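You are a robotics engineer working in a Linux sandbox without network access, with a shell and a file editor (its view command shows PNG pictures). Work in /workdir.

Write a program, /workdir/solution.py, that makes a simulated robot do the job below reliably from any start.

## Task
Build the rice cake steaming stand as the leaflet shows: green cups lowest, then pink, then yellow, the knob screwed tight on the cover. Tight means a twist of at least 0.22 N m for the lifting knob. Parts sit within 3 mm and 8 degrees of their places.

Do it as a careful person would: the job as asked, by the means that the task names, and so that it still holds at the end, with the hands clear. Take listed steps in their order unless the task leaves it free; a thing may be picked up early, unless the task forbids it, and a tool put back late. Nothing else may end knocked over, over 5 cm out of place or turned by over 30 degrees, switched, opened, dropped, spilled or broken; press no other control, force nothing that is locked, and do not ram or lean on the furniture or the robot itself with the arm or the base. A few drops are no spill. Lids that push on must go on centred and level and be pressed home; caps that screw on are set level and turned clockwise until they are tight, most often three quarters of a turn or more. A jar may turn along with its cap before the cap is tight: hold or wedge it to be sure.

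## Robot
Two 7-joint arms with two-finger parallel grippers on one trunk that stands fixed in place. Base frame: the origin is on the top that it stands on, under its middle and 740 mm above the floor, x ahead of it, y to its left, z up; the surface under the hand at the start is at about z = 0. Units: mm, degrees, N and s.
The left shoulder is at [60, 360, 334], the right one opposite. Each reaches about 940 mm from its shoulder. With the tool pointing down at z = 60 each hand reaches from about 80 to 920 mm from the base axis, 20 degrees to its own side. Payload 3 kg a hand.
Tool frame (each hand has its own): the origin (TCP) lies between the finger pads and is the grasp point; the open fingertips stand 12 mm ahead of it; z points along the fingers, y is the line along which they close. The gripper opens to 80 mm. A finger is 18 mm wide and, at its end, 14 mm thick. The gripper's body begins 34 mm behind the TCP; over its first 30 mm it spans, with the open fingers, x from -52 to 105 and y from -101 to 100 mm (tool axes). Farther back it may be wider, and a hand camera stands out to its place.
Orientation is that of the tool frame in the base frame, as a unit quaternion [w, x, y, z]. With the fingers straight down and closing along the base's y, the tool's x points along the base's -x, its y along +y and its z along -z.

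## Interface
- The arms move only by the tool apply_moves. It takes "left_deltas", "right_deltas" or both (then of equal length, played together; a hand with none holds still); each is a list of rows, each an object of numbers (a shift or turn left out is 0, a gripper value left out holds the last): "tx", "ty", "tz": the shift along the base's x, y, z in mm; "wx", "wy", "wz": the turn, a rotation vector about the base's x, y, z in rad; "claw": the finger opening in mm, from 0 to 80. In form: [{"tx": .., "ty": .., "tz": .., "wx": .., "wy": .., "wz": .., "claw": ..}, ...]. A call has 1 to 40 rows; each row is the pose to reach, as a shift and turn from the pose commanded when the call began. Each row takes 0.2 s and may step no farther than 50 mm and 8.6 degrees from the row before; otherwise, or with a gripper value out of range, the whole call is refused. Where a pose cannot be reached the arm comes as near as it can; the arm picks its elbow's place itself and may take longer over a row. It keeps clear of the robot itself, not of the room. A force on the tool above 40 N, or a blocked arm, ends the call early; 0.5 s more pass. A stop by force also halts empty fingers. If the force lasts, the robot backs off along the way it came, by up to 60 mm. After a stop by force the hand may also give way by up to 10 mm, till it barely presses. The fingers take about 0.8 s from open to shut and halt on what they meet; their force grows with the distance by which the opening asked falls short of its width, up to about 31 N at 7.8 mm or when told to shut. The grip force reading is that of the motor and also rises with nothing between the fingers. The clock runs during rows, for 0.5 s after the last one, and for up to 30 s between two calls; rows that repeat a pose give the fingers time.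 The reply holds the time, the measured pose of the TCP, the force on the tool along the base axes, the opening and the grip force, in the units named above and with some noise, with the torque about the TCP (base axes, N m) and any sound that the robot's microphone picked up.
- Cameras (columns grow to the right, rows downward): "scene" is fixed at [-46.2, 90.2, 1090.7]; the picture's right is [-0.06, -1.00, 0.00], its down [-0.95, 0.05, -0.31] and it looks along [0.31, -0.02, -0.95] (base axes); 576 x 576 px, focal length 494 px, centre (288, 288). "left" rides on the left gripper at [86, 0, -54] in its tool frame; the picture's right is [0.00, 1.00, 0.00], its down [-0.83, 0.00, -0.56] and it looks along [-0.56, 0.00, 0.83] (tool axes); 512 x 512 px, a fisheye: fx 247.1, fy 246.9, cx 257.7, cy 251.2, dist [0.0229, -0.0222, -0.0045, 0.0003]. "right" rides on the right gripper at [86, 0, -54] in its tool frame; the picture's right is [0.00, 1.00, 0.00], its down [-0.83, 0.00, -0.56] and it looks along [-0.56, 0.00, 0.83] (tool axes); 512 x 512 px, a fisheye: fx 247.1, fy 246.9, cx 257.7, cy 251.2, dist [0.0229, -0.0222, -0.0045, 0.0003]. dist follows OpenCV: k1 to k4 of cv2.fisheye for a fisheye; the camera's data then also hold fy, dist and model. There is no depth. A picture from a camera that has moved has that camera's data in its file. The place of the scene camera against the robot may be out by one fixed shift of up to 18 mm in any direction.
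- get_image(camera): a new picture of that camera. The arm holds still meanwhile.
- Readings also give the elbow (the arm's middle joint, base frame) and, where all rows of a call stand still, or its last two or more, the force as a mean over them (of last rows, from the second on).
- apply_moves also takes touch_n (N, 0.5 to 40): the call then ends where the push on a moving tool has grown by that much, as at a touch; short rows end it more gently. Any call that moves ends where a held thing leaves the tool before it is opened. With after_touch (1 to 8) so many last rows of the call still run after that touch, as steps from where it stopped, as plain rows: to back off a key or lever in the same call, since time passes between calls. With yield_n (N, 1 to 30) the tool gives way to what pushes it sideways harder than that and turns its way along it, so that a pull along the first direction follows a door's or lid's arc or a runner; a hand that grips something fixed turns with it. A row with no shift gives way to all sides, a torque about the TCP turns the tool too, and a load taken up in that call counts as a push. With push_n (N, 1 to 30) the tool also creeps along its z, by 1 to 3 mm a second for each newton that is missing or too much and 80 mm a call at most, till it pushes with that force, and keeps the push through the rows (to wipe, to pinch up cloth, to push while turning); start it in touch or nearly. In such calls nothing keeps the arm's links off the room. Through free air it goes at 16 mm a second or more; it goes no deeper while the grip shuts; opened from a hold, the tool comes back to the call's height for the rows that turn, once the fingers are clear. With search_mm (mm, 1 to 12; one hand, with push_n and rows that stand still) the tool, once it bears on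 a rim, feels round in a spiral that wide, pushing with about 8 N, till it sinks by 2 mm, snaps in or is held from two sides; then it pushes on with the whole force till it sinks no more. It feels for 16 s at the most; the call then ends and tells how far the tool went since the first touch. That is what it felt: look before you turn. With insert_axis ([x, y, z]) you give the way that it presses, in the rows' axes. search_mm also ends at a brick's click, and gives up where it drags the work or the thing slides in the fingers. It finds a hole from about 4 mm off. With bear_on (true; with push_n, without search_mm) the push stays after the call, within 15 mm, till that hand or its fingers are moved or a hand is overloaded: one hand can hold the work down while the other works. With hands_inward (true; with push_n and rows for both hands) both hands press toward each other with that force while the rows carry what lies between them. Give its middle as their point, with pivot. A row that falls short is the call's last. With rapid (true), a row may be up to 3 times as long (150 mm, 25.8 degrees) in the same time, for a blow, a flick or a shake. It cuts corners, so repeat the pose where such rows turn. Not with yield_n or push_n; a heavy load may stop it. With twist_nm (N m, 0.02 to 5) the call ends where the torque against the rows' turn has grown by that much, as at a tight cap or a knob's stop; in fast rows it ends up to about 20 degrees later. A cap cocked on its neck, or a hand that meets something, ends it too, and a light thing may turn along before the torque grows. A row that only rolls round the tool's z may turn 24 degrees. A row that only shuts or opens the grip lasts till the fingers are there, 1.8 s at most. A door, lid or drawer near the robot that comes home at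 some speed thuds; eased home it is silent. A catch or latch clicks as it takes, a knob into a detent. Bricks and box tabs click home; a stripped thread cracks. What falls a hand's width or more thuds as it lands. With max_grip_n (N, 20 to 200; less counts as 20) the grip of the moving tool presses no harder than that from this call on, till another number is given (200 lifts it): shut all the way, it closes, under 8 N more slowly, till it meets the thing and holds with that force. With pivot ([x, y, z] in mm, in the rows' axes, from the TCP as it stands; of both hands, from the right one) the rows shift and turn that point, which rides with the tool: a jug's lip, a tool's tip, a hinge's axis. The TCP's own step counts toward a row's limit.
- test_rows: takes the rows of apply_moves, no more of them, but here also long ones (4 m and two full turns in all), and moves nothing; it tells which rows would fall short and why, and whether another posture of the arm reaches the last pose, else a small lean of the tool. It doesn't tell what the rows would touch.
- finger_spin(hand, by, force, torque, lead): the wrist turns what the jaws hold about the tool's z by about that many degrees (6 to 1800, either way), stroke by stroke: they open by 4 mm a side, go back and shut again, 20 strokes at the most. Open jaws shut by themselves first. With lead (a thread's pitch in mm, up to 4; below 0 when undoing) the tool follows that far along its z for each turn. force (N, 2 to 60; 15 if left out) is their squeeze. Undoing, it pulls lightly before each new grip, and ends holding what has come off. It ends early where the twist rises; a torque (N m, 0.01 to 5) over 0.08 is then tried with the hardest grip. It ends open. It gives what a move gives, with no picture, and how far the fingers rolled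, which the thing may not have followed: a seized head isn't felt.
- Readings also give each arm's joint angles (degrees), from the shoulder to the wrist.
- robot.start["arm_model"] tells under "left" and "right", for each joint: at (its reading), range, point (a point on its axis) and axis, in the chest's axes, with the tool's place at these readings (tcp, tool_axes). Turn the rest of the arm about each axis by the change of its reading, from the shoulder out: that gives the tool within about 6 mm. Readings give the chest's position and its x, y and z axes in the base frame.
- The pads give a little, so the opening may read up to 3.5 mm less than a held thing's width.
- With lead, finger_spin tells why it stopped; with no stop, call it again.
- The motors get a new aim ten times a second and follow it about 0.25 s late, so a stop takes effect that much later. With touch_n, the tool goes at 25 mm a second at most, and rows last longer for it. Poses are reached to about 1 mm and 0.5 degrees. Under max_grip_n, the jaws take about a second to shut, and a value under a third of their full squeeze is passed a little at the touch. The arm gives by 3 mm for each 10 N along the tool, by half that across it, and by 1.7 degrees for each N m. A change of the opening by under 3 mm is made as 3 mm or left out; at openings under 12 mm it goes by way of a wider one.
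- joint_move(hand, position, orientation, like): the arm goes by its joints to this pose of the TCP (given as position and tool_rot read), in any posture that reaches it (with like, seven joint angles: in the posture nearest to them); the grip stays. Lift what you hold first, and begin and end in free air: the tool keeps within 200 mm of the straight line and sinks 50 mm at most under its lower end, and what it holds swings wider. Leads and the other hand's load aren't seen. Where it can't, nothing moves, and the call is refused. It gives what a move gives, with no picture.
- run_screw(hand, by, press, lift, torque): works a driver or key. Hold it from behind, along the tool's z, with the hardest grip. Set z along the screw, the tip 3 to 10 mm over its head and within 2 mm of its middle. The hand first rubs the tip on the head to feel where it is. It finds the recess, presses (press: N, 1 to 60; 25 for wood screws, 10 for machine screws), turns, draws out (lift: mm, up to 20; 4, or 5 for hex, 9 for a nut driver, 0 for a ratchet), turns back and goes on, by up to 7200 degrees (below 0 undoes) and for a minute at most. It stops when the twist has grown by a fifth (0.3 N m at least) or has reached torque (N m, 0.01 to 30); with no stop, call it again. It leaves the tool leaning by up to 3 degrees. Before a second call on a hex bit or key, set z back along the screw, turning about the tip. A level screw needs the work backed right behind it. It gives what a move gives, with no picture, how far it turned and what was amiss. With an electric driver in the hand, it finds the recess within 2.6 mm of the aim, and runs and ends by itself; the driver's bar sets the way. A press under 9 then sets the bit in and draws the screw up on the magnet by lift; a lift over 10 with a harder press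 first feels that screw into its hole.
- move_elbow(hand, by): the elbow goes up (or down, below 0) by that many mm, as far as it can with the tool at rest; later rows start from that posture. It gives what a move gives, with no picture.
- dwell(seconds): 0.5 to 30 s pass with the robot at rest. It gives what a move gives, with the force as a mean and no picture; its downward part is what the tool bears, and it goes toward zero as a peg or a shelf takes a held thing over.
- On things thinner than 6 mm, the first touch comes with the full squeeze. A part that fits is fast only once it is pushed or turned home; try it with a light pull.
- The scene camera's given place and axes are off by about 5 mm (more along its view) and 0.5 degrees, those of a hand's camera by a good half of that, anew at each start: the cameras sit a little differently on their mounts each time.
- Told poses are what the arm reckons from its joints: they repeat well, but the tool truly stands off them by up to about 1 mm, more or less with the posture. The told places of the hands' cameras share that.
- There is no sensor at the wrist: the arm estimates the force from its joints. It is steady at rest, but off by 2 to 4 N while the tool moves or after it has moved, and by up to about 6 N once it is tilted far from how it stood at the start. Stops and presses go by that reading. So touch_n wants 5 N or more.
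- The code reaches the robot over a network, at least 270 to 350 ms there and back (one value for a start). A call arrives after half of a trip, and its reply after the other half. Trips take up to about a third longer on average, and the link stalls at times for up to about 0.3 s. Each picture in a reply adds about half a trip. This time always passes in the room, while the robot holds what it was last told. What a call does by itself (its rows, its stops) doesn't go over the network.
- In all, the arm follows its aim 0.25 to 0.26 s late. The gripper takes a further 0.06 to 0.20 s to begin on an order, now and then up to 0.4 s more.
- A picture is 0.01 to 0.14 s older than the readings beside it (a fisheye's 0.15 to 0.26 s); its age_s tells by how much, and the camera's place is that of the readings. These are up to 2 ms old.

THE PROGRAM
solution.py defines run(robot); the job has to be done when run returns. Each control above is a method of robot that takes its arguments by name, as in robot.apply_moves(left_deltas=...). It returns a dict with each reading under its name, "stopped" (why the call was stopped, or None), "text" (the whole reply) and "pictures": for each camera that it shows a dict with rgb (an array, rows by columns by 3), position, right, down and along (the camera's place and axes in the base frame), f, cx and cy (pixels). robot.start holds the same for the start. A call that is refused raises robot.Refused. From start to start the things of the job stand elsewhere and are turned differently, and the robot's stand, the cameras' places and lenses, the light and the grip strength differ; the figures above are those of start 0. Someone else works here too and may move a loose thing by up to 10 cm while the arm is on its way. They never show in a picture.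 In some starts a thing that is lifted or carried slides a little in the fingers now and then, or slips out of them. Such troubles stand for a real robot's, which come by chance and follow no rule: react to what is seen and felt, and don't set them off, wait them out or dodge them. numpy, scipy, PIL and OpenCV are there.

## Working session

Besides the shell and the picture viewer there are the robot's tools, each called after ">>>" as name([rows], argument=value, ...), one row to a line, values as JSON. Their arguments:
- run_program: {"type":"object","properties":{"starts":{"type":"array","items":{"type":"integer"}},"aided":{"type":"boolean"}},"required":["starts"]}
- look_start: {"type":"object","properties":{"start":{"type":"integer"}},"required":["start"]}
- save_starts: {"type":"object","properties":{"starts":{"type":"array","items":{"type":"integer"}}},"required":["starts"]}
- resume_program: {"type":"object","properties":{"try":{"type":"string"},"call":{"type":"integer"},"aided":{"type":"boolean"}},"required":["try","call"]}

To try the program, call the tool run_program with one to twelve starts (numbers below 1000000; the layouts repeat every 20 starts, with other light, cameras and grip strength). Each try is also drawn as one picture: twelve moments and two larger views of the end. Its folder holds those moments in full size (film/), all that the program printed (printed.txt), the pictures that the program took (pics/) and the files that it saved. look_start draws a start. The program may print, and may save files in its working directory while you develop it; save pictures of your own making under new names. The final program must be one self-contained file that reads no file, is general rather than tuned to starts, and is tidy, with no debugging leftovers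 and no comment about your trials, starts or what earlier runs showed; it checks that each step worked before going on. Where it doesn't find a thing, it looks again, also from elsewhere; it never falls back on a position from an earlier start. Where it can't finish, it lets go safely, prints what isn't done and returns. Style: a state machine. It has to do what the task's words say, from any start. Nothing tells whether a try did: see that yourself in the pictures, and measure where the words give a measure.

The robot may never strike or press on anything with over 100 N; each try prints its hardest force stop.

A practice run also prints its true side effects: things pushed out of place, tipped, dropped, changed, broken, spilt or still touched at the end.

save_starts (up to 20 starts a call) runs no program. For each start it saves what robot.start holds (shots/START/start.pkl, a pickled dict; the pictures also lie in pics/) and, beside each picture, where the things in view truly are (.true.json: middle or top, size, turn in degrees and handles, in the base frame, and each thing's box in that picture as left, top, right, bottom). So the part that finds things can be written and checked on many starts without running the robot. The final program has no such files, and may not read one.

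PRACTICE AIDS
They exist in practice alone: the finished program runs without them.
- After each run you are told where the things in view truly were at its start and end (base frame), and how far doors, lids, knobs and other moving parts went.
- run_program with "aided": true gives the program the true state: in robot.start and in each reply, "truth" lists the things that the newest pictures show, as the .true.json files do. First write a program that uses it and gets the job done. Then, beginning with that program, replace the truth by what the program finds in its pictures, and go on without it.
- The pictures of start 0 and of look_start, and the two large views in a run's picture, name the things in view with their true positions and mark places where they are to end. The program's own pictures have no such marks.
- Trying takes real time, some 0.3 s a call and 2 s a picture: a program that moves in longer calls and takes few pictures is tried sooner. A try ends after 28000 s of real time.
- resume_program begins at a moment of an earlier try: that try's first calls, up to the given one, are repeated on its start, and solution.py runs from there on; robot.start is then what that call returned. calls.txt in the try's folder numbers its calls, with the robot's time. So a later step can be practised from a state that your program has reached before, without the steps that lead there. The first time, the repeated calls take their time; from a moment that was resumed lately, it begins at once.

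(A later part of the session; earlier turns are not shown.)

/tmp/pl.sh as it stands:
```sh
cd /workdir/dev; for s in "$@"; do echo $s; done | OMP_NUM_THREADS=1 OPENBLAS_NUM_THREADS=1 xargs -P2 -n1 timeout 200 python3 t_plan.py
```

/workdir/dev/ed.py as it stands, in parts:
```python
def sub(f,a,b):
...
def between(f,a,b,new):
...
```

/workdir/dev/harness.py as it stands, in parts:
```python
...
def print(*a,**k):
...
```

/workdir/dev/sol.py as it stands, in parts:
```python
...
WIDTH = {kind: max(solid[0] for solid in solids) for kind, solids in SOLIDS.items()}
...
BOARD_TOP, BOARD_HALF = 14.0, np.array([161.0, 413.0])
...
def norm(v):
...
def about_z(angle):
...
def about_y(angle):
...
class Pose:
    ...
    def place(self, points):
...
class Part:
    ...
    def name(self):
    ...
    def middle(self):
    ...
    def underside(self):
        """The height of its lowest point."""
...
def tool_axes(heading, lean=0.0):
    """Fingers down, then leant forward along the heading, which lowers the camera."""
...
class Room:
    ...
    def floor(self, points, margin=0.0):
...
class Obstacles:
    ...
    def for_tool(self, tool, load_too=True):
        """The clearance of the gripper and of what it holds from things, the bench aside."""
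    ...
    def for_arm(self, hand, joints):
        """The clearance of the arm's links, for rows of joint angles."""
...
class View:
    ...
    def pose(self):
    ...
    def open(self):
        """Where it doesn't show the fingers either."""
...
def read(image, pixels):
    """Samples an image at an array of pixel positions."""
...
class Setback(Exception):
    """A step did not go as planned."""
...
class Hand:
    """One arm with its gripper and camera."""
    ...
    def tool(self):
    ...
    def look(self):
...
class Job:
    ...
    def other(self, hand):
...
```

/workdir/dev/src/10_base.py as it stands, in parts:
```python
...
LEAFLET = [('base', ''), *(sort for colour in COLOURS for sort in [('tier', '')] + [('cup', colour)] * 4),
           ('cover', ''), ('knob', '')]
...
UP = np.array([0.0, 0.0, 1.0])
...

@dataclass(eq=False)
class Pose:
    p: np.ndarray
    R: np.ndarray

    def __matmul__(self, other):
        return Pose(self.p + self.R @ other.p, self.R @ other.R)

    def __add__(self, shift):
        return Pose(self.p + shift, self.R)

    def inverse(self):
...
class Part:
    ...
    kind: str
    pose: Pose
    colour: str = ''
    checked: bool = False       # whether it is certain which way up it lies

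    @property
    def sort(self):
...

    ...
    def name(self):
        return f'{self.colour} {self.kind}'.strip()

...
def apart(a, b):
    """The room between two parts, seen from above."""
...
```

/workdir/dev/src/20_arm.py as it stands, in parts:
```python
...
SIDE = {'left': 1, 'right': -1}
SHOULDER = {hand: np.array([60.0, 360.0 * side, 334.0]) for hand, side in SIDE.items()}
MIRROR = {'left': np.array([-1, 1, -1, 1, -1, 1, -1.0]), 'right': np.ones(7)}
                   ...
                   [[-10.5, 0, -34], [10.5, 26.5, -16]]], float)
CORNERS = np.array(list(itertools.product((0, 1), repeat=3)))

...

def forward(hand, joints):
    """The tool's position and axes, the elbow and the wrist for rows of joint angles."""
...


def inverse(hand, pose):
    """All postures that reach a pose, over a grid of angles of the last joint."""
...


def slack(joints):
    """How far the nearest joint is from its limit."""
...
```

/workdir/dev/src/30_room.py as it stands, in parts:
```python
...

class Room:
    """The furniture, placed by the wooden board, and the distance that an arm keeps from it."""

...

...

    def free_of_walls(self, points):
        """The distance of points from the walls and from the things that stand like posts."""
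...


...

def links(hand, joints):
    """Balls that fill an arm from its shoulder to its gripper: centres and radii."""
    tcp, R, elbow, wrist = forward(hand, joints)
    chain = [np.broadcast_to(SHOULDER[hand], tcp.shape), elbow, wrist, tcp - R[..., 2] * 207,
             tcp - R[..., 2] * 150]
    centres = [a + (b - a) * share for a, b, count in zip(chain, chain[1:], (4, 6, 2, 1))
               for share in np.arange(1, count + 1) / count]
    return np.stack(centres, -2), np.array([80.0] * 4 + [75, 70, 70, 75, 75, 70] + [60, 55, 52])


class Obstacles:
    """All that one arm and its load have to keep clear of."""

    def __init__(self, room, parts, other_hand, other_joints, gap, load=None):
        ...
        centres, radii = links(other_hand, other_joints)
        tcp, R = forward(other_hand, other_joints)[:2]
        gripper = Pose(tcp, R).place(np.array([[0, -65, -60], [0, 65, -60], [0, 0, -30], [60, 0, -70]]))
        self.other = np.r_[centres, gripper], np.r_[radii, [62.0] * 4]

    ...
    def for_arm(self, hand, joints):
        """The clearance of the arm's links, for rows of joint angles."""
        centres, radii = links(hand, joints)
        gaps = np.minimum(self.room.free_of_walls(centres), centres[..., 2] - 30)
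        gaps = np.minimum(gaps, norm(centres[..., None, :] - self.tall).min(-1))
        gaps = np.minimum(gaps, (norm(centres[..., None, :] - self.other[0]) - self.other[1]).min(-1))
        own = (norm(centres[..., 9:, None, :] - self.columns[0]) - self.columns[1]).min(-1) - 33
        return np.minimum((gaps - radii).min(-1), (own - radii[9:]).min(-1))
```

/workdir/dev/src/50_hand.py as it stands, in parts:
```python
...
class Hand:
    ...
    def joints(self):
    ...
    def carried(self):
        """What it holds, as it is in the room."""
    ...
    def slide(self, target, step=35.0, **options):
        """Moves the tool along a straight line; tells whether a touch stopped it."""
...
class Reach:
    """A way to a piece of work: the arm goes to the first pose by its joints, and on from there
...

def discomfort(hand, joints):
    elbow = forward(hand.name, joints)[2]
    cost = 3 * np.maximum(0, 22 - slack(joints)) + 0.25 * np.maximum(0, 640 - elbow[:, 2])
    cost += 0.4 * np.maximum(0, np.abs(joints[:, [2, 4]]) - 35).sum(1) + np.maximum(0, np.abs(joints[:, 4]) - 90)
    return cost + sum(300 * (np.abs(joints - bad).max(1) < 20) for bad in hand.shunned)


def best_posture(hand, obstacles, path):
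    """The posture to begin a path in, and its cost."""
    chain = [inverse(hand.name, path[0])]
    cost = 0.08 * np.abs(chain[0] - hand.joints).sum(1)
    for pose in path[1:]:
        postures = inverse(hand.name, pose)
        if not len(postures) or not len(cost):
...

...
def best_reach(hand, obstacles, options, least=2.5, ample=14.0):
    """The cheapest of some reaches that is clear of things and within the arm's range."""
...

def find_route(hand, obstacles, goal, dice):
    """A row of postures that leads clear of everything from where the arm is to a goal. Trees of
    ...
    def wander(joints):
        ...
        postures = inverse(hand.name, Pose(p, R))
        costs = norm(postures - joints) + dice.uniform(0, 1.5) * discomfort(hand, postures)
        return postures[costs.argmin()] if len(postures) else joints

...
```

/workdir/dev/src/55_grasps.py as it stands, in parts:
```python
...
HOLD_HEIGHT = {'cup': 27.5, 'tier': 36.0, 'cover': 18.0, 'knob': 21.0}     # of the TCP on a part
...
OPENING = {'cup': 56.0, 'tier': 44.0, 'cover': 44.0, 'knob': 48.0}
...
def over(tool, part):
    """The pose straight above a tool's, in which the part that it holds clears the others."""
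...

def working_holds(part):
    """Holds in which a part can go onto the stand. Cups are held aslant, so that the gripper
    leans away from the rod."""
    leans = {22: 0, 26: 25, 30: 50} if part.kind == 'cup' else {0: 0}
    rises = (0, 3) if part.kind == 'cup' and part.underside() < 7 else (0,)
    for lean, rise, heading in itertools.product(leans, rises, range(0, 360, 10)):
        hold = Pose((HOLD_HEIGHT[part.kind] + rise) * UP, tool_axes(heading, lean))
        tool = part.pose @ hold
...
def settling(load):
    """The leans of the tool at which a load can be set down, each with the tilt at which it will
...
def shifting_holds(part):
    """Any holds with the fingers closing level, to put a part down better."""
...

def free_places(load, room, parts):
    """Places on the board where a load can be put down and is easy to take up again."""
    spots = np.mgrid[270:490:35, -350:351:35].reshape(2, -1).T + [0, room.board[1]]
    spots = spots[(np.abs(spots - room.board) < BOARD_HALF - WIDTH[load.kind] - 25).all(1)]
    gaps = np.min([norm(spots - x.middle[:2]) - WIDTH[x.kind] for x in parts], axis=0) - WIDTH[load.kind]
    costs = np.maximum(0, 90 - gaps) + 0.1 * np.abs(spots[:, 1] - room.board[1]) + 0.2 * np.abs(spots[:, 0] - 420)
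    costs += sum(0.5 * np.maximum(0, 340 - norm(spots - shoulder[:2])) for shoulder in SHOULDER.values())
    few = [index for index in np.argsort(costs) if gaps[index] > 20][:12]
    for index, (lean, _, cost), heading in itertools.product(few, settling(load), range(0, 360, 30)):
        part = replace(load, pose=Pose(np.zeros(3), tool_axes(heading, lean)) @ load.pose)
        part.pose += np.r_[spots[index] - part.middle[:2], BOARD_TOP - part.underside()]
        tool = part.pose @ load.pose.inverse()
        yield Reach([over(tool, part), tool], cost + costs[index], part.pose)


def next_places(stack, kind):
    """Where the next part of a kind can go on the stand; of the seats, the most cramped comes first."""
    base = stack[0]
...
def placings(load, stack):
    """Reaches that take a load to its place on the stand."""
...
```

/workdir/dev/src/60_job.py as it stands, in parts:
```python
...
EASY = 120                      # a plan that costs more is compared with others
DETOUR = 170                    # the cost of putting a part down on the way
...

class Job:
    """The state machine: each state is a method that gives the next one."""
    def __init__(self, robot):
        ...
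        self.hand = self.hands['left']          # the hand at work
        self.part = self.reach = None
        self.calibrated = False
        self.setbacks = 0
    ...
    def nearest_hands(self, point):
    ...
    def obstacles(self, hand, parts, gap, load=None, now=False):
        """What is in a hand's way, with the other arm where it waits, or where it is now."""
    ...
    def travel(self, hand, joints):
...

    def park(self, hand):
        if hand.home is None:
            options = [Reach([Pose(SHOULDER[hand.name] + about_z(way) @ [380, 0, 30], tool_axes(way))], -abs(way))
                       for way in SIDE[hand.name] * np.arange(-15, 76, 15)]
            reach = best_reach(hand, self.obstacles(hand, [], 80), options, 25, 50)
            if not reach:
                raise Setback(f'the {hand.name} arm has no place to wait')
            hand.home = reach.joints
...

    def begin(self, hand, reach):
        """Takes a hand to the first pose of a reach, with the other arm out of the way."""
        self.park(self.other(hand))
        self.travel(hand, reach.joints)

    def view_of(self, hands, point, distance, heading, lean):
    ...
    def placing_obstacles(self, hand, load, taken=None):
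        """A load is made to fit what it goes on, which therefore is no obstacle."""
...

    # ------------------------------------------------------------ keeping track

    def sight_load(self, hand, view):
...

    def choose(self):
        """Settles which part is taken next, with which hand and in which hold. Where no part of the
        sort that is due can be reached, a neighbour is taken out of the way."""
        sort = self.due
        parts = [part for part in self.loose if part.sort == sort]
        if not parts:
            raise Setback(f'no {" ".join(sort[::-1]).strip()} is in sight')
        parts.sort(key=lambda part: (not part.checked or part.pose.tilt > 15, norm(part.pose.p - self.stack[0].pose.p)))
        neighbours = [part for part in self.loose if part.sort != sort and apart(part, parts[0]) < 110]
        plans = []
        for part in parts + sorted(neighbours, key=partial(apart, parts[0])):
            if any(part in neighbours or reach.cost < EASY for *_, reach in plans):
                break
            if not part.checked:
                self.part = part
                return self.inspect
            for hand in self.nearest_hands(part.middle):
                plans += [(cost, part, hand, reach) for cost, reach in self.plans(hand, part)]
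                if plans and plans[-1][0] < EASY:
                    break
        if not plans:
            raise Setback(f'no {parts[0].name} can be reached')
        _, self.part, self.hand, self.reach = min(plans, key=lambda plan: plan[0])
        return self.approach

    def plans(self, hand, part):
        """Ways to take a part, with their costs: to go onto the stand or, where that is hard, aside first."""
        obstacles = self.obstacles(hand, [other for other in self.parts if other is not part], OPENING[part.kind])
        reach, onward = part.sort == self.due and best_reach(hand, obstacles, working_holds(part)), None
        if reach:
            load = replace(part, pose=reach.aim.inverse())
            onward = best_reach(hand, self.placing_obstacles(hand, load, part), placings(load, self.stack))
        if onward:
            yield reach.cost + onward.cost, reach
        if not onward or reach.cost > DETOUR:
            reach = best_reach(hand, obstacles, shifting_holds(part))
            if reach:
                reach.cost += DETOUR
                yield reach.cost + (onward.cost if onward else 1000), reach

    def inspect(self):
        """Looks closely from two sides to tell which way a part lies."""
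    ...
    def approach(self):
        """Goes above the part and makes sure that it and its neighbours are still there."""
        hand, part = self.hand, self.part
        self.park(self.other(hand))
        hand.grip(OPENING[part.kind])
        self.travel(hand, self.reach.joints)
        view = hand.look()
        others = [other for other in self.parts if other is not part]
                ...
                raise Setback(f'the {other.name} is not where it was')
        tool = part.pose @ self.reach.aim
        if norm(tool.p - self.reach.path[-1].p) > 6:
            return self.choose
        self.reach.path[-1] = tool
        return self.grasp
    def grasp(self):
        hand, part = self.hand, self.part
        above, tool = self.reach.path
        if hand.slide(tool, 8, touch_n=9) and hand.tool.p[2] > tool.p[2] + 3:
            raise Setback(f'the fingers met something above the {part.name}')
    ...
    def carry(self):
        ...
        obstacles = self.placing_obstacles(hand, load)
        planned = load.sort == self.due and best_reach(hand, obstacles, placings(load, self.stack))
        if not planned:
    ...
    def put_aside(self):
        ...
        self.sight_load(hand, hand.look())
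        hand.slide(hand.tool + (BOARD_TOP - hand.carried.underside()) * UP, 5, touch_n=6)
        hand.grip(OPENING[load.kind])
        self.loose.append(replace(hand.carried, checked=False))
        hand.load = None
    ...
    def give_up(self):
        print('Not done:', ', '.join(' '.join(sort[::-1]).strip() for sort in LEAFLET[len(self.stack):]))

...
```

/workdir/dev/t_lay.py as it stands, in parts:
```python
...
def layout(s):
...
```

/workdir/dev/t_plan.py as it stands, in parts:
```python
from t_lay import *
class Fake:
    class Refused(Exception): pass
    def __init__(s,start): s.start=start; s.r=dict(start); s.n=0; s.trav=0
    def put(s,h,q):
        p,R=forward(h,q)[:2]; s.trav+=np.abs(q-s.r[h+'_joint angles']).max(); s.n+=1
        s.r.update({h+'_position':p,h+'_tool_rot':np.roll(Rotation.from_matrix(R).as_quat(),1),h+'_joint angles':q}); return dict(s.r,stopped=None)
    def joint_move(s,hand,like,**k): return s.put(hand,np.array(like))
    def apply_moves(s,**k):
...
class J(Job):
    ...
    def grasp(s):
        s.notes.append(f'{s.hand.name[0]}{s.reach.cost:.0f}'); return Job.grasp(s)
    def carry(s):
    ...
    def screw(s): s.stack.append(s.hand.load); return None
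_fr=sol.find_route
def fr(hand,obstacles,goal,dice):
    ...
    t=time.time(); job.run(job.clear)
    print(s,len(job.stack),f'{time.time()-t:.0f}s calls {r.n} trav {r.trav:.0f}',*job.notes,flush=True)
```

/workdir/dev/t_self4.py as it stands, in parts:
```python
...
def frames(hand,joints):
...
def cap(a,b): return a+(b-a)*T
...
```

```bash
cd /workdir/dev; cat >> t_self4.py <<'EOF'
print('lean case')
q=[26,32,16,128,-19,-2,-3]
R1,R3,R4,R5,R6,e,w=frames('left',q); print(w.round(),e.round(),R5.round(2))
rod=cap(np.array([311.8,-7.2,100]),np.array([311.8,-7.2,197.5]))
for sgn in (1,-1): print(sgn,[round(cdist(rod,[w+R5@[0,sgn*y,z]]).min()) for y,z in ((0,0),(80,0),(82,-55),(80,-110),(45,-170),(0,-220))])
EOF
python3 t_self4.py | tail -6; ./lg 013_start14 | sed -n '/^346 /,/^352 /p' | cut -c1-170;  ./lg 013_start14 | grep -A12 '^273 ' | cut -c150-500 | head -3; grep -E '^27[2-9] ' /workdir/runs/013_start14/log.txt | sed -E 's/np.float64\(([^)]*)\)/\1/g; s/, /,/g' | cut -c140-400
```

```text
lean case
[396.  63. 235.] [261. 237. 560.] [[-0.51  0.84  0.19]
 [ 0.77  0.54 -0.33]
 [-0.38 -0.02 -0.92]]
1 [115, 192, 213, 241, 261, 283]
-1 [115, 50, 100, 154, 221, 283]
346 696s apply l {'tx': 0.27,'ty': -0.3,'tz': 77.91,'wy': 0.01,'wz': -0.01} -> [193.7,-332.8,108.0] [34,70,60,77,-33,68,-94] g 42.9 F [-1.0,-1.4,1.3] T -0.07
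--- carry @346 step 10
    load pink cup [23.6,-0.0,12.6] t102.7 y2.0 rod base [312.2,-7.8,13.7] t0.1 y0.9 top tier [312.1,-7.5,79.8] t0.1 y-11.2
--- put_aside @346 step 10
347 699s joint l [22,39,35,105,-6,28,-51] -> [449.5,-216.6,148.1] [22,39,35,105,-6,29,-51] g 42.9 F [-0.7,-0.4,-0.4] T 0.24
348 700s joint l [22,34,27,117,-13,15,-27] -> [473.3,-147.7,119.8] [22,34,28,117,-12,15,-27] g 42.9 F [-0.5,-0.3,0.9] T 0.35
349 702s joint l [22,28,20,129,-19,1,-3] -> [482.1,-73.3,107.9] [22,28,20,130,-18,1,-4] g 42.9 F [0.2,0.1,1.0] T 0.31
350 look left
351 705s apply l {'tz': -60.42} -> [485.8,-75.5,82.0] [26,32,16,128,-19,-2,-3] g 42.9 F [1.0,-0.7,0.7] T 0.18 the left forearm leant on something,up to 38 N hardest press
352 706s apply l {'claw': 56.0} -> [485.9,-75.5,82.1] [26,32,16,128,-19,-2,-3] g 55.8 F [0.9,-0.5,1.0] T 0.18 the left forearm leant on something,up to 6 N hardest press 
 5 (left hand): the force on the tool changed by as much as w


0.24
ped in row 5 (left hand): the force on the tool changed by as much as was asked; the commanded pose now lies on the row's line,as far along as th
```

```bash
cd /workdir/dev; cat > /tmp/e.py <<'EOF'
import sys; sys.path.insert(0,'/workdir/dev')
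from ed import *
between('20_arm.py','def forward(','def inverse(','''def chain(hand, joints):
    """Positions and axes of the shoulder, elbow, wrist and tool, for rows of joint angles."""
    q = np.moveaxis(np.asarray(joints, float) * MIRROR[hand], -1, 0)
    turret = about_z(q[0])
    upper = turret @ about_y(q[1]) @ about_z(q[2])
    elbow = SHOULDER[hand] + upper @ [82.5, 0, 316]
    wrist = elbow + upper @ about_y(q[3]) @ [-82.5, 0, 384]
    lower = upper @ about_y(q[3]) @ about_z(q[4])
    flange = lower @ about_y(q[5])
    return (SHOULDER[hand], turret), (elbow, upper), (wrist, lower), (wrist + flange @ [-88, 0, 207], flange @ about_z(q[6]))


def forward(hand, joints):
    return chain(hand, joints)[-1]


''')
sub('20_arm.py','CORNERS =','''BALLS = [np.array(balls, float) for balls in (   # that fill the right arm, link by link: x, y, z, radius
    [[0, 72, 0, 58], [0, -72, 0, 58]],
    [[-82, 0, -200, 64], [-82, 0, -110, 64], [-50, 0, -40, 62], [0, 55, 0, 60], [0, -55, 0, 60]],
    [[0, 0, -295, 64], [0, 0, -220, 62], [0, 45, -170, 50], [0, 80, -110, 42], [0, 82, -55, 45],
     [0, 80, 0, 52], [0, 0, 0, 60]],
    [[0, 0, -245, 55], [0, 0, -207, 58], [0, 0, -150, 52]])]
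CORNERS =''')
between('30_room.py','def links(','class Obstacles','''def links(hand, joints):
    """Balls that fill an arm from its shoulder to its gripper: centres and radii."""
    centres = [p[..., None, :] + np.einsum('...ij,nj->...ni', R, balls[:, :3] * [1, -SIDE[hand], 1])
               for (p, R), balls in zip(chain(hand, joints), BALLS)]
    return np.concatenate(centres, -2), np.concatenate(BALLS)[:, 3]


''')
sub('30_room.py','''        tcp, R = forward(other_hand, other_joints)[:2]
        gripper = Pose(tcp, R).place(np.array([[0, -65, -60], [0, 65, -60], [0, 0, -30], [60, 0, -70]]))
        self.other = np.r_[centres, gripper], np.r_[radii, [62.0] * 4]''','''        gripper = np.array([[0, -65, -60], [0, 65, -60], [0, 0, -30], [60, 0, -70]])
        gripper = Pose(*forward(other_hand, other_joints)).place(gripper)
        self.other = np.r_[centres, gripper], np.r_[radii, [62.0] * 4] + SELF_ROOM''')
between('30_room.py','        centres, radii = links(hand, joints)\n        gaps','@@END@@','') if 0 else None
s=open('/workdir/dev/src/30_room.py').read()
i=s.index('        centres, radii = links(hand, joints)\n        gaps')
s=s[:i]+'''        centres, radii = links(hand, joints)
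        centres, radii = centres[..., 2:, :], radii[2:]
        gaps = np.minimum(self.room.free_of_walls(centres), centres[..., 2] - 30)
        gaps = np.minimum(gaps, norm(centres[..., None, :] - self.tall).min(-1)) - 14
        gaps = np.minimum(gaps, (norm(centres[..., None, :] - self.other[0]) - self.other[1]).min(-1))
        own = (norm(centres[..., -5:, None, :] - self.columns[0]) - self.columns[1]).min(-1) - SELF_ROOM
        return np.minimum((gaps - radii).min(-1), (own - radii[-5:]).min(-1))


'''
s=s.replace('class Room:','SELF_ROOM = 33                  # that the robot keeps between its own links\n\n\nclass Room:')
open('/workdir/dev/src/30_room.py','w').write(s)
between('50_hand.py','def discomfort(','def best_posture','''def discomfort(hand, joints):
    """Near the joints' limits or far from the plain posture, the arm strays from its planned way."""
    _, (elbow, _), (wrist, _), (tcp, _) = chain(hand.name, joints)
    room, twists = slack(joints), np.abs(joints[:, [2, 4]])
    cost = 3 * np.maximum(0, 22 - room) + 20 * np.maximum(0, 12 - room) + 0.25 * np.maximum(0, 640 - elbow[:, 2])
    cost += (0.4 * np.maximum(0, twists - 35) + 3 * np.maximum(0, twists - 75)).sum(1)
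    for posture in hand.shunned:
        *_, (bad_wrist, _), (bad_tcp, _) = chain(hand.name, posture)
        cost += 250 * ((norm(wrist - bad_wrist) < 60) & (norm(tcp - bad_tcp) < 90))
    return cost


''')
s=open('/workdir/dev/src/50_hand.py').read()
s=s.replace(')[:2])',')) ').replace(')[:2]',')').replace(')) ',')) ')
open('/tmp/50.py','w').write(s)
EOF
cat ed.py; python3 /tmp/e.py; grep -n "forward(" src/*.py
```

```text
def sub(f,a,b):
    f='/workdir/dev/src/'+f if not f.startswith('/') else f
    s=open(f).read(); assert s.count(a)==1,(f,a,s.count(a)); open(f,'w').write(s.replace(a,b))
def between(f,a,b,new):
    f='/workdir/dev/src/'+f
    s=open(f).read(); i=s.index(a); j=s.index(b,i) if b else len(s); open(f,'w').write(s[:i]+new+s[j:])
src/20_arm.py:51:def forward(hand, joints):
src/30_room.py:63:        gripper = Pose(*forward(other_hand, other_joints)).place(gripper)
src/50_hand.py:93:        goal = Pose(*forward(self.name, joints)[:2])
src/50_hand.py:98:            stopped = self.follow(map(Pose, *forward(self.name, np.linspace(self.joints, joints, 29)[1:])[:2]))
src/50_hand.py:192:    ends = [Pose(*forward(hand.name, joints)[:2]) for joints in (start, goal)]
src/50_hand.py:199:        p, R = forward(hand.name, np.linspace(a, b, 9))[:2]
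src/50_hand.py:202:        p, R = forward(hand.name, joints)[:2]
src/50_hand.py:214:        p, R = forward(hand.name, joints)[:2]
src/60_job.py:72:        if norm(hand.tool.p - forward(hand.name, hand.home)[0]) > 20:
```

```bash
cd /workdir/dev; python3 - <<'EOF'
from ed import *
import re
s=open('src/50_hand.py').read()
s=s.replace('joints)[:2]','joints)').replace('29)[1:])[:2]','29)[1:])').replace('9))[:2]','9))')
open('src/50_hand.py','w').write(s)
sub('55_grasps.py','''def working_holds(part):
    """Holds in which a part can go onto the stand. Cups are held aslant, so that the gripper
    leans away from the rod."""
    leans = {22: 0, 26: 25, 30: 50} if part.kind == 'cup' else {0: 0}
''','''def working_holds(part, leans):
    """Holds in which a part can go onto the stand, at some leans of the tool with their costs."""
''')
sub('55_grasps.py','SLANT =','''CUP_LEANS = {22: 0, 26: 25, 30: 50}, {12: 30}      # the gripper leans away from the rod
SLANT =''')
sub('60_job.py','''        reach, onward = part.sort == self.due and best_reach(hand, obstacles, working_holds(part)), None
        if reach:
            load = replace(part, pose=reach.aim.inverse())
            onward = best_reach(hand, self.placing_obstacles(hand, load, part), placings(load, self.stack))
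        if onward:
            yield reach.cost + onward.cost, reach
        if not onward or reach.cost > DETOUR:
            reach = best_reach(hand, obstacles, shifting_holds(part))
            if reach:
                reach.cost += DETOUR
                yield reach.cost + (onward.cost if onward else 1000), reach
''','''        for leans in (CUP_LEANS if part.kind == 'cup' else [{0: 0}]) if part.sort == self.due else ():
            reach = best_reach(hand, obstacles, working_holds(part, leans))
            if not reach:
                continue
            load = replace(part, pose=reach.aim.inverse())
            onward = best_reach(hand, self.placing_obstacles(hand, load, part), placings(load, self.stack))
            if onward:
                yield reach.cost + onward.cost, reach
                if reach.cost + onward.cost < EASY:
                    return
        reach = best_reach(hand, obstacles, shifting_holds(part))
        if reach:
            yield reach.cost + DETOUR, reach
''')
EOF
grep -n "\[:2\]" src/50_hand.py; sed -i 's/p,R=forward(h,q)\[:2\]/p,R=forward(h,q)/' t_plan.py
```

```text
(no output)
```

```bash
cd /workdir/dev; python3 - <<'EOF'
from ed import *
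between('60_job.py','    def choose(self):','    def inspect(self):','''    def choose(self):
        """Settles which part is taken next, with which hand and in which hold. Where none of the
        sort that is due is easy to take, one of them or a neighbour is put somewhere better first."""
        parts = [part for part in self.loose if part.sort == self.due]
        if not parts:
            raise Setback(f'no {name_of(self.due)} is in sight')
        parts.sort(key=lambda part: (not part.checked or part.pose.tilt > 15, norm(part.pose.p - self.stack[0].pose.p)))
        plans = []
        for part, hand in [(part, hand) for part in parts for hand in self.nearest_hands(part.middle)]:
            if not part.checked:
                self.part = part
                return self.inspect
            for plan in self.direct_plans(hand, part):
                plans.append(plan)
                if plan.cost < EASY:
                    self.plan, self.part, self.hand = plan, part, hand
                    return self.approach
        afterwards = min(1000, *(self.placing_cost(hand, parts[0], working_hold(parts[0].kind, 0, min(leans)))
                                 for hand in self.hands.values() for leans in LEANS[parts[0].kind]))
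        plans += [plan for part in parts for plan in self.detours(part, afterwards)]
        for part in sorted(self.loose, key=partial(apart, parts[0])):
            if not plans and part not in parts and apart(part, parts[0]) < 110:
                if not part.checked:
                    self.part = part
                    return self.inspect
                plans += self.detours(part, afterwards)
        if not plans:
            raise Setback(f'no {parts[0].name} can be reached')
        self.plan = min(plans, key=lambda plan: plan.cost)
        self.part, self.hand = self.plan.part, self.plan.hand
        return self.approach

''')
sub('60_job.py','''    # ------------------------------------------------------------ keeping track
''','''    def placing_cost(self, hand, part, hold):
        load = replace(part, pose=hold.inverse())
        reach = best_reach(hand, self.placing_obstacles(hand, load, part), placings(load, self.stack))
        return reach.cost if reach else np.inf

    def taking(self, hand, part, holds):
        others = [other for other in self.parts if other is not part]
        return best_reach(hand, self.obstacles(hand, others, OPENING[part.kind]), holds)

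    def direct_plans(self, hand, part):
        for leans in LEANS[part.kind]:
            reach = self.taking(hand, part, working_holds(part, leans))
            cost = reach.cost + self.placing_cost(hand, part, reach.aim) if reach else np.inf
            if cost < np.inf:
                yield Plan(part, hand, reach, cost, True)

    def detours(self, part, afterwards):
        for hand in self.hands.values():
            reach = self.taking(hand, part, shifting_holds(part))
            if reach:
                yield Plan(part, hand, reach, reach.cost + DETOUR * (1 + 2 * part.shifts) + afterwards, False)

    # ------------------------------------------------------------ keeping track
''')
sub('60_job.py','''class Job:''','''@dataclass(eq=False)
class Plan:
    """How a part is taken, and whether it then goes straight onto the stand."""
    part: Part
    hand: Hand
    reach: Reach
    cost: float
    direct: bool


class Job:''')
sub('60_job.py','''        self.part = self.reach = None
''','''        self.part = self.plan = None            # the part in question, and how it is taken
        self.reach = None                       # the way to its place
''')
sub('60_job.py','''        self.travel(hand, self.reach.joints)
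        view = hand.look()''','''        self.travel(hand, reach.joints)
        view = hand.look()''')
sub('60_job.py','''        hand, part = self.hand, self.part
        self.park(self.other(hand))''','''        hand, part, reach = self.hand, self.part, self.plan.reach
        self.park(self.other(hand))''')
sub('60_job.py','''        tool = part.pose @ self.reach.aim
        if norm(tool.p - self.reach.path[-1].p) > 6:
            return self.choose
        self.reach.path[-1] = tool''','''        tool = part.pose @ reach.aim
        if norm(tool.p - reach.path[-1].p) > 6:
            return self.choose
        reach.path[-1] = tool''')
sub('60_job.py','above, tool = self.reach.path\n','above, tool = self.plan.reach.path\n')
sub('60_job.py','planned = load.sort == self.due and best_reach','planned = self.plan.direct and best_reach')
sub('60_job.py','replace(hand.carried, checked=False)','replace(hand.carried, checked=False, shifts=load.shifts + 1)')
sub('60_job.py',"""', '.join(' '.join(sort[::-1]).strip() for sort in LEAFLET[len(self.stack):])""","""', '.join(map(name_of, LEAFLET[len(self.stack):]))""")
sub('10_base.py','''certain which way up it lies
''','''certain which way up it lies
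    shifts: int = 0             # how often it has been put aside
''')
sub('10_base.py',"""return f'{self.colour} {self.kind}'.strip()""","""return name_of(self.sort)""")
sub('10_base.py','''@dataclass(eq=False)
class Part:''','''def name_of(sort):
    return ' '.join(sort[::-1]).strip()


@dataclass(eq=False)
class Part:''')
sub('55_grasps.py','''CUP_LEANS = {22: 0, 26: 25, 30: 50}, {12: 30}      # the gripper leans away from the rod
''','''LEANS = {                       # sets of leans of the tool with their costs; it leans away from the rod
    'cup': [{22: 0, 26: 25, 30: 50}, {12: 30}], 'tier': [{0: 0}], 'cover': [{0: 0}], 'knob': [{0: 0}]}
''')
sub('55_grasps.py','''def working_holds(''','''def working_hold(kind, heading, lean, rise=0):
    return Pose((HOLD_HEIGHT[kind] + rise) * UP, tool_axes(heading, lean))


def working_holds(''')
sub('55_grasps.py','hold = Pose((HOLD_HEIGHT[part.kind] + rise) * UP, tool_axes(heading, lean))','hold = working_hold(part.kind, heading, lean, rise)')
sub('/workdir/dev/t_plan.py',"{s.reach.cost:.0f}","{s.plan.cost:.0f}")
sub('/workdir/dev/t_plan.py',"""    def put(s,h,q):
""","""    worst=0
    def put(s,h,q):
        s.minslack=min(getattr(s,'minslack',99),slack(q)); s.maxtw=max(getattr(s,'maxtw',0),np.abs(q[[2,4]]).max())
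""")
sub('/workdir/dev/t_plan.py',"trav {r.trav:.0f}","trav {r.trav:.0f} slack {r.minslack:.0f} twist {r.maxtw:.0f}")
EOF
python3 build.py; bash /tmp/pl.sh 3 14 7 15 5 16 2>&1 | cut -c1-420
```

```text
3 18 100s calls 387 trav 9096 slack 3 twist 159 r60 r169 r100 r208 l196 l77 r186 r90 r175 l127 r345[shift tier [279.2 385.2  14. ] tilt 0.0 yaw 3.8] r127 r196 r65 r120 l947[shift yellow cup [ 212.1 -354.    10.2] tilt 54.0 yaw 0.0] l110 l66 l473[shift knob [544.   45.7  18.1] tilt 94.0 yaw 0.8] l626[shift knob [418.8 214.9  20.6] tilt 54.0 yaw -29.9] l94
    1 Setback: there is no place to put the tier down.
    1 Setback: there is no place to put the tier down.
    1 Setback: there is no place to put the tier down.
    1 Setback: there is no place to put the tier down.
    1 Setback: there is no place to put the tier down.
    1 Setback: there is no place to put the tier down.
    1 Setback: there is no place to put the tier down.
    1 Setback: there is no place to put the tier down.
    1 Setback: there is no place to put the tier down.
    1 Setback: there is no place to put the tier down.
    1 Not done: tier, green cup, green cup, green cup, green cup, tier, pink cup, pink cup, pink cup, pink cup, tier, yellow cup, yellow cup, yellow cup, yellow cup, cover, knob
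7 1 5s calls 36 trav 1290 slack 12 twist 60 l241[shift tier [528.9 595.8  14. ] tilt 0.0 yaw -11.9][shift tier [528.9 595.8  14. ] tilt 0.0 yaw -11.9][shift tier [528.9 595.8  14. ] tilt 0.0 yaw -11.9][shift tier [528.9 595.8  14. ] tilt 0.0 yaw -11.9][shift tier [528.9 595.8  14. ] tilt 0.0 yaw -11.9][shift tier [528.9 595.8  14. ] tilt 0.0 yaw -11.9][shift tier [528.9 595.8  14. ] tilt 0.0 yaw -11.9][shift tier [52
14 18 129s calls 425 trav 10657 slack 0 twist 164 r60 l206 r195 r274 l410[shift green cup [ 205.3 -144.    10.4] tilt 55.0 yaw 0.0] l126 l65 l205 r189 r113 r1501[shift pink cup [ 211.1 -334.    10.2] tilt 54.0 yaw 0.0] r126 r344[shift tier [285.1 379.9  14. ] tilt 0.0 yaw 6.2] r87 r168 r203 r97 l107 l65 l570[shift knob [613.5  10.6  25.7] tilt 179.3 yaw 29.3] l692[shift knob [422.3 169.   34.1] tilt 99.4 yaw 30.1] l9
15 18 108s calls 393 trav 9929 slack 0 twist 160 r103 r223 l124 r254 l393[shift pink cup [ 274.  -338.7   14. ] tilt 0.0 yaw 0.7] l1016[shift green cup [ 203.3 -359.    10.4] tilt 55.0 yaw 0.0] r700[shift green cup [385.6 248.9  26.7] tilt 55.0 yaw -30.0] l125 l74 r186 l96 r122 r110 l652[shift tier [237.2 443.1  14. ] tilt 0.0 yaw 39.0] r103 r153 l105 r101 r109 l74 l85
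5 18 139s calls 416 trav 10318 slack 0 twist 164 l73 l287 r211 l341[shift green cup [ 198.6 -173.2    0. ] tilt 0.0 yaw -0.1] r126 l973[shift green cup [ 197. -275.   21.] tilt 90.0 yaw 0.0] l728[shift green cup [353.   61.5  35.8] tilt 90.0 yaw 30.0] r168 l83 l233 l171 r124 r129 r312[shift tier [214.4 239.7  13.9] tilt 10.6 yaw 24.4] l69 l284 r191 r113 r955[shift yellow cup [ 204.1 -490.    10.2] tilt 54.0 yaw 0.0] 
16 18 117s calls 381 trav 9174 slack 1 twist 152 r155 r233 r146 r118 l909[shift green cup [ 236.  -274.9   10.2] tilt 54.0 yaw 0.0] r75 l202 r215 r114 l124 r99 l546[shift tier [224. 537.  14.] tilt 0.0 yaw 0.9] l395 r198 r59 r114 r447[shift yellow cup [205.3  63.   10.4] tilt 55.0 yaw 0.0] r51 r145 r113
```

```bash
cd /workdir/dev; python3 - <<'EOF'
from ed import *
sub('/workdir/dev/t_plan.py',"""_fr=sol.find_route""","""V=os.environ.get('V')
_go=sol.Hand.grip
def grip(h,o,**k):
    d=discomfort(h,h.joints[None])[0]
    if V and d>float(V) and (o==0 or h.load): print('     ',len(job.stack),'take' if o==0 else 'put ',h.name[0],job.part.name,np.round(h.tool.p).astype(int).tolist(),np.round(h.joints).astype(int).tolist(),f'lean {180-h.tool.tilt:.0f} dis {d:.0f}')
    return _go(h,o,**k)
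sol.Hand.grip=grip
_tr=sol.Hand.travel
def travel(h,route):
    d=discomfort(h,np.array(route))
    if V and len(route)>1 and d[:-1].max()>max(float(V),d[-1]+50,discomfort(h,h.joints[None])[0]+50): print('     ',len(job.stack),'  via',h.name[0],np.round(route[d[:-1].argmax()]).astype(int).tolist(),round(d[:-1].max()))
    return _tr(h,route)
sol.Hand.travel=travel
_fr=sol.find_route""")
sub('/workdir/dev/t_plan.py',"from t_lay import *","from t_lay import *\nimport os")
EOF
V=90 bash /tmp/pl.sh 14 5 2>&1 | sed 's/, /,/g' | cut -c1-160
```

```text
      4   via r [-31,51,112,125,-49,90,-197] 197
      9   via r [36,-2,23,132,-2,56,-200] 99
      10 take r pink cup [194,-334,26] [19,30,-19,155,-153,-21,-27] lean 22 dis 352
      12   via r [67,-29,-8,167,-37,33,78] 141
14 18 134s calls 425 trav 10657 slack 0 twist 164 r60 l206 r195 r274 l410[shift green cup [ 205.3 -144.    10.4] tilt 55.0 yaw 0.0] l126 l65 l205 r189 r113 r150
      2   via r [-37,7,66,157,164,-32,5] 627
      13   via r [116,-8,-72,142,-22,53,-208] 298
      15 take r yellow cup [187,-490,26] [-120,67,67,158,-76,99,31] lean 46 dis 104
      15 take r yellow cup [401,-326,43] [-3,13,6,156,-128,21,-21] lean 28 dis 212
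5 18 139s calls 416 trav 10318 slack 0 twist 164 l73 l287 r211 l341[shift green cup [ 198.6 -173.2    0. ] tilt 0.0 yaw -0.1] r126 l973[shift green cup [ 197. -
```

```bash
cd /workdir/dev; cat > /tmp/t.py <<'EOF'
import sys; sys.path.insert(0,'/workdir/dev')
from sol import *
class H: name='right'; shunned=[]
for r,z in ((380,30),(380,-40),(420,0),(440,60)):
  for way in (-45,-60,-75,-90):
    Q=inverse('right',Pose(SHOULDER['right']+about_z(way)@[r,0,z],tool_axes(way)))
    Q=Q[np.abs(Q[:,0])<15]
    if len(Q):
        d=discomfort(H,Q); q=Q[d.argmin()]; print(r,z,way,q.round(),d.min().round(),chain('right',q)[1][0].round())
EOF
python3 /tmp/t.py
```

```text
380 30 -45 [-15. -35. -26. 144. -16.  69.  14.] 1.0 [ -67. -365.  635.]
380 30 -60 [-14. -41. -39. 143. -26.  73.  23.] 8.0 [-109. -373.  613.]
380 30 -75 [-15. -50. -49. 142. -36.  79.  32.] 22.0 [-158. -366.  577.]
380 30 -90 [-14. -67. -55. 140. -49.  93.  44.] 49.0 [-221. -359.  500.]
380 -40 -45 [-15. -31. -30. 151. -17.  57.  14.] 0.0 [ -47. -374.  642.]
380 -40 -60 [-14. -37. -44. 150. -29.  61.  23.] 8.0 [ -93. -381.  622.]
380 -40 -75 [-15. -48. -56. 149. -41.  69.  33.] 25.0 [-154. -373.  580.]
380 -40 -90 [-14. -70. -63. 147. -57.  87.  46.] 61.0 [-233. -361.  479.]
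420 0 -45 [-14. -25. -29. 141. -13.  62.  11.] 0.0 [ -18. -381.  651.]
420 0 -60 [-14. -30. -42. 141. -22.  64.  18.] 3.0 [ -57. -388.  638.]
420 0 -75 [-14. -39. -54. 140. -33.  70.  27.] 15.0 [-114. -385.  609.]
420 0 -90 [-14. -56. -62. 138. -48.  82.  39.] 41.0 [-192. -372.  541.]
440 60 -45 [-13. -24. -28. 131. -12.  71.  10.] 0.0 [ -10. -384.  652.]
440 60 -60 [-13. -29. -40. 131. -19.  73.  16.] 2.0 [ -45. -390.  642.]
440 60 -75 [-15. -35. -50. 130. -27.  76.  23.] 10.0 [ -91. -385.  623.]
440 60 -90 [-14. -49. -58. 129. -40.  85.  34.] 28.0 [-162. -375.  573.]
```

View /workdir/runs/013_start19/film.png

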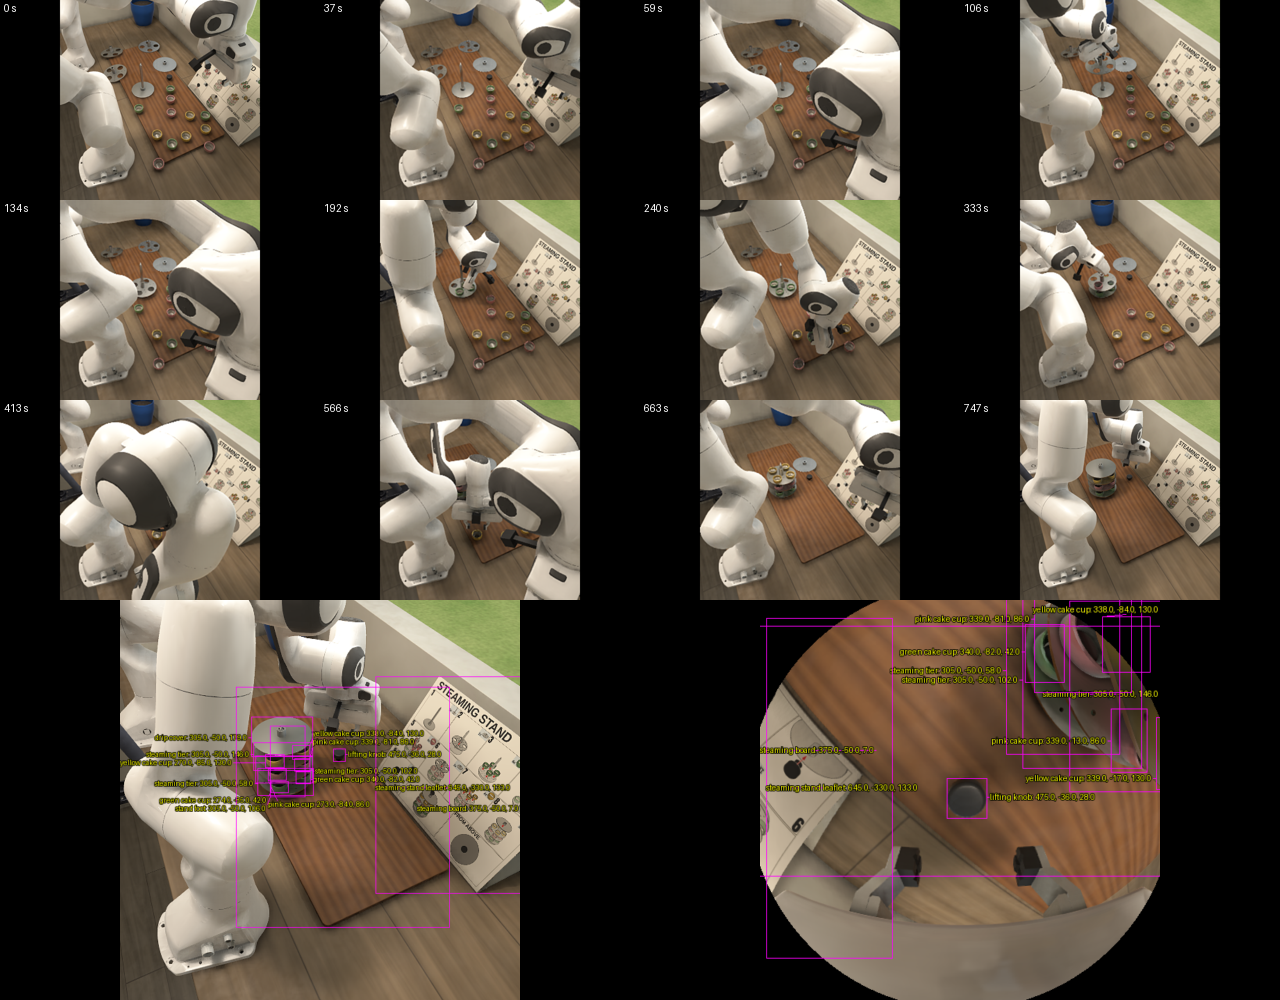

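```bash
cd /workdir/dev; python3 - <<'EOF'
from ed import *
between('60_job.py','    def park(self, hand):','    def begin(','''    def park(self, hand):
        if hand.home is None:
            hand.home = waiting_posture(hand, self.obstacles(hand, [], 80))
        if norm(hand.tool.p - forward(hand.name, hand.home)[0]) > 20:
            self.travel(hand, hand.home)

''')
sub('50_hand.py','def find_route(','''def waiting_posture(hand, obstacles):
    """With the hand far to the side, and the shoulder turned so that it is slim from the front."""
    for way in SIDE[hand.name] * np.arange(70, -21, -15):
        tool = Pose(SHOULDER[hand.name] + about_z(way) @ [400, 0, 25], tool_axes(way))
        postures = inverse(hand.name, tool)
        joints = postures[(discomfort(hand, postures) + np.abs(postures[:, 0])).argmin()]
        if min(obstacles.for_tool(tool), obstacles.for_arm(hand.name, joints)) > 30:
            return joints
    raise Setback(f'the {hand.name} arm has no place to wait')


def find_route(''')
sub('50_hand.py','''        costs = norm(postures - joints) + dice.uniform(0, 1.5) * discomfort(hand, postures)
        return postures[costs.argmin()] if len(postures) else joints''','''        postures = postures[discomfort(hand, postures) < max(80, *discomfort(hand, joints[None]))]
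        costs = norm(postures - joints) + dice.uniform(0, 1.5) * discomfort(hand, postures)
        return postures[costs.argmin()] if len(postures) else joints''')
between('55_grasps.py','def free_places(','def next_places','''def free_places(load, room, parts):
    """Places on the bench where a load can be put down and is easy to take up again."""
    spots = np.mgrid[270:490:35, -630:631:35].reshape(2, -1).T + [0, room.board[1]]
    floors, margin = room.floor(spots), WIDTH[load.kind] + 25
    gaps = np.min([norm(spots - x.middle[:2]) - WIDTH[x.kind] for x in parts], axis=0) - WIDTH[load.kind]
    free = (room.floor(spots, margin) == room.floor(spots, -margin)) & (gaps > 20)
    costs = np.maximum(0, 90 - gaps) + 0.1 * np.abs(spots[:, 1]) + 0.2 * np.abs(spots[:, 0] - 420) - 2 * floors
    costs += sum(0.5 * np.maximum(0, 340 - norm(spots - shoulder[:2])) for shoulder in SHOULDER.values())
    few = [index for index in np.argsort(costs) if free[index]][:14]
    for index, (lean, _, cost), heading in itertools.product(few, settling(load), range(0, 360, 30)):
        part = replace(load, pose=Pose(np.zeros(3), tool_axes(heading, lean)) @ load.pose)
        part.pose += np.r_[spots[index] - part.middle[:2], floors[index] - part.underside()]
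        tool = part.pose @ load.pose.inverse()
        yield Reach([over(tool, part), tool], cost + costs[index], part.pose)


''')
sub('60_job.py','''        hand.slide(hand.tool + (BOARD_TOP - hand.carried.underside()) * UP, 5, touch_n=6)''','''        hand.slide(hand.tool + (self.room.floor(reach.aim.p) - hand.carried.underside()) * UP, 5, touch_n=6)''')
EOF
python3 build.py; cat > /tmp/t.py <<'EOF'
import sys; sys.path.insert(0,'/workdir/dev')
from t_lay import *
b,F=layout(7); print(b); 
for p in F: print(desc(p))
EOF
python3 /tmp/t.py | awk '{printf "%s | ",$0}'; echo; V=90 bash /tmp/pl.sh 7 14 2>&1 | sed 's/, /,/g' | cut -c1-560
```

```text
[374. 243.] | cover [456.5 417.9  14. ] tilt 0.0 yaw 0.6 | tier [528.9 595.8  14. ] tilt 0.0 yaw -11.9 | tier [295.3 418.2  14. ] tilt 0.0 yaw -0.1 | tier [208.7 608.5  13.9] tilt 9.7 yaw -26.4 | base [305.3 250.5  14. ] tilt 0.0 yaw -6.1 | green cup [ 370.  -172.6   10.6] tilt 56.0 yaw 0.0 | green cup [ 283.  -179.4    8.5] tilt 40.0 yaw 0.0 | green cup [429.   25.8  14. ] tilt 0.0 yaw -0.2 | green cup [186.9 179.4   0. ] tilt 0.0 yaw 0.0 | pink cup [460.2  95.7  14. ] tilt 0.0 yaw -0.2 | pink cup [372.8 133.5  14. ] tilt 0.0 yaw 1.6 | pink cup [ 200.8 -150.6    0. ] tilt 0.0 yaw -0.1 | pink cup [ 473.8 -197.1    0. ] tilt 0.0 yaw -0.2 | yellow cup [435.  -60.4  14. ] tilt 0.0 yaw 0.6 | yellow cup [370.  -41.5  14. ] tilt 0.0 yaw 0.5 | yellow cup [457.2 186.9  14. ] tilt 0.0 yaw 0.4 | yellow cup [233.5  27.9  14. ] tilt 0.0 yaw -0.0 | knob [550.8 258.8   0. ] tilt 0.0 yaw -0.0 | 
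      10 take l pink cup [194,-334,32] [34,80,60,74,-37,63,-94] lean 30 dis 92
      11 take r tier [285,380,50] [33,86,70,69,-78,64,-1] lean 10 dis 144
14 18 129s calls 438 trav 10691 slack 5 twist 158 r56 l204 r200 r274 l373[shift green cup [ 205.3 -144.    10.4] tilt 55.0 yaw 0.0] l131 l65 l204 r199 r113 l985[shift pink cup [ 211.1 -334.    10.2] tilt 54.0 yaw 0.0] r180 r390[shift tier [285.1 379.9  14. ] tilt 0.0 yaw 6.2] r89 r168 r203 r97 l117 l62 l572[shift knob [613.5  10.6  25.7] tilt 179.3 yaw 29.3] l692[shift knob [422.3 169.   34.1] tilt 99.4 yaw 30.1] l936[shift knob [418.9 174.1  21.1] tilt 55.4 yaw -29.9] l30
```

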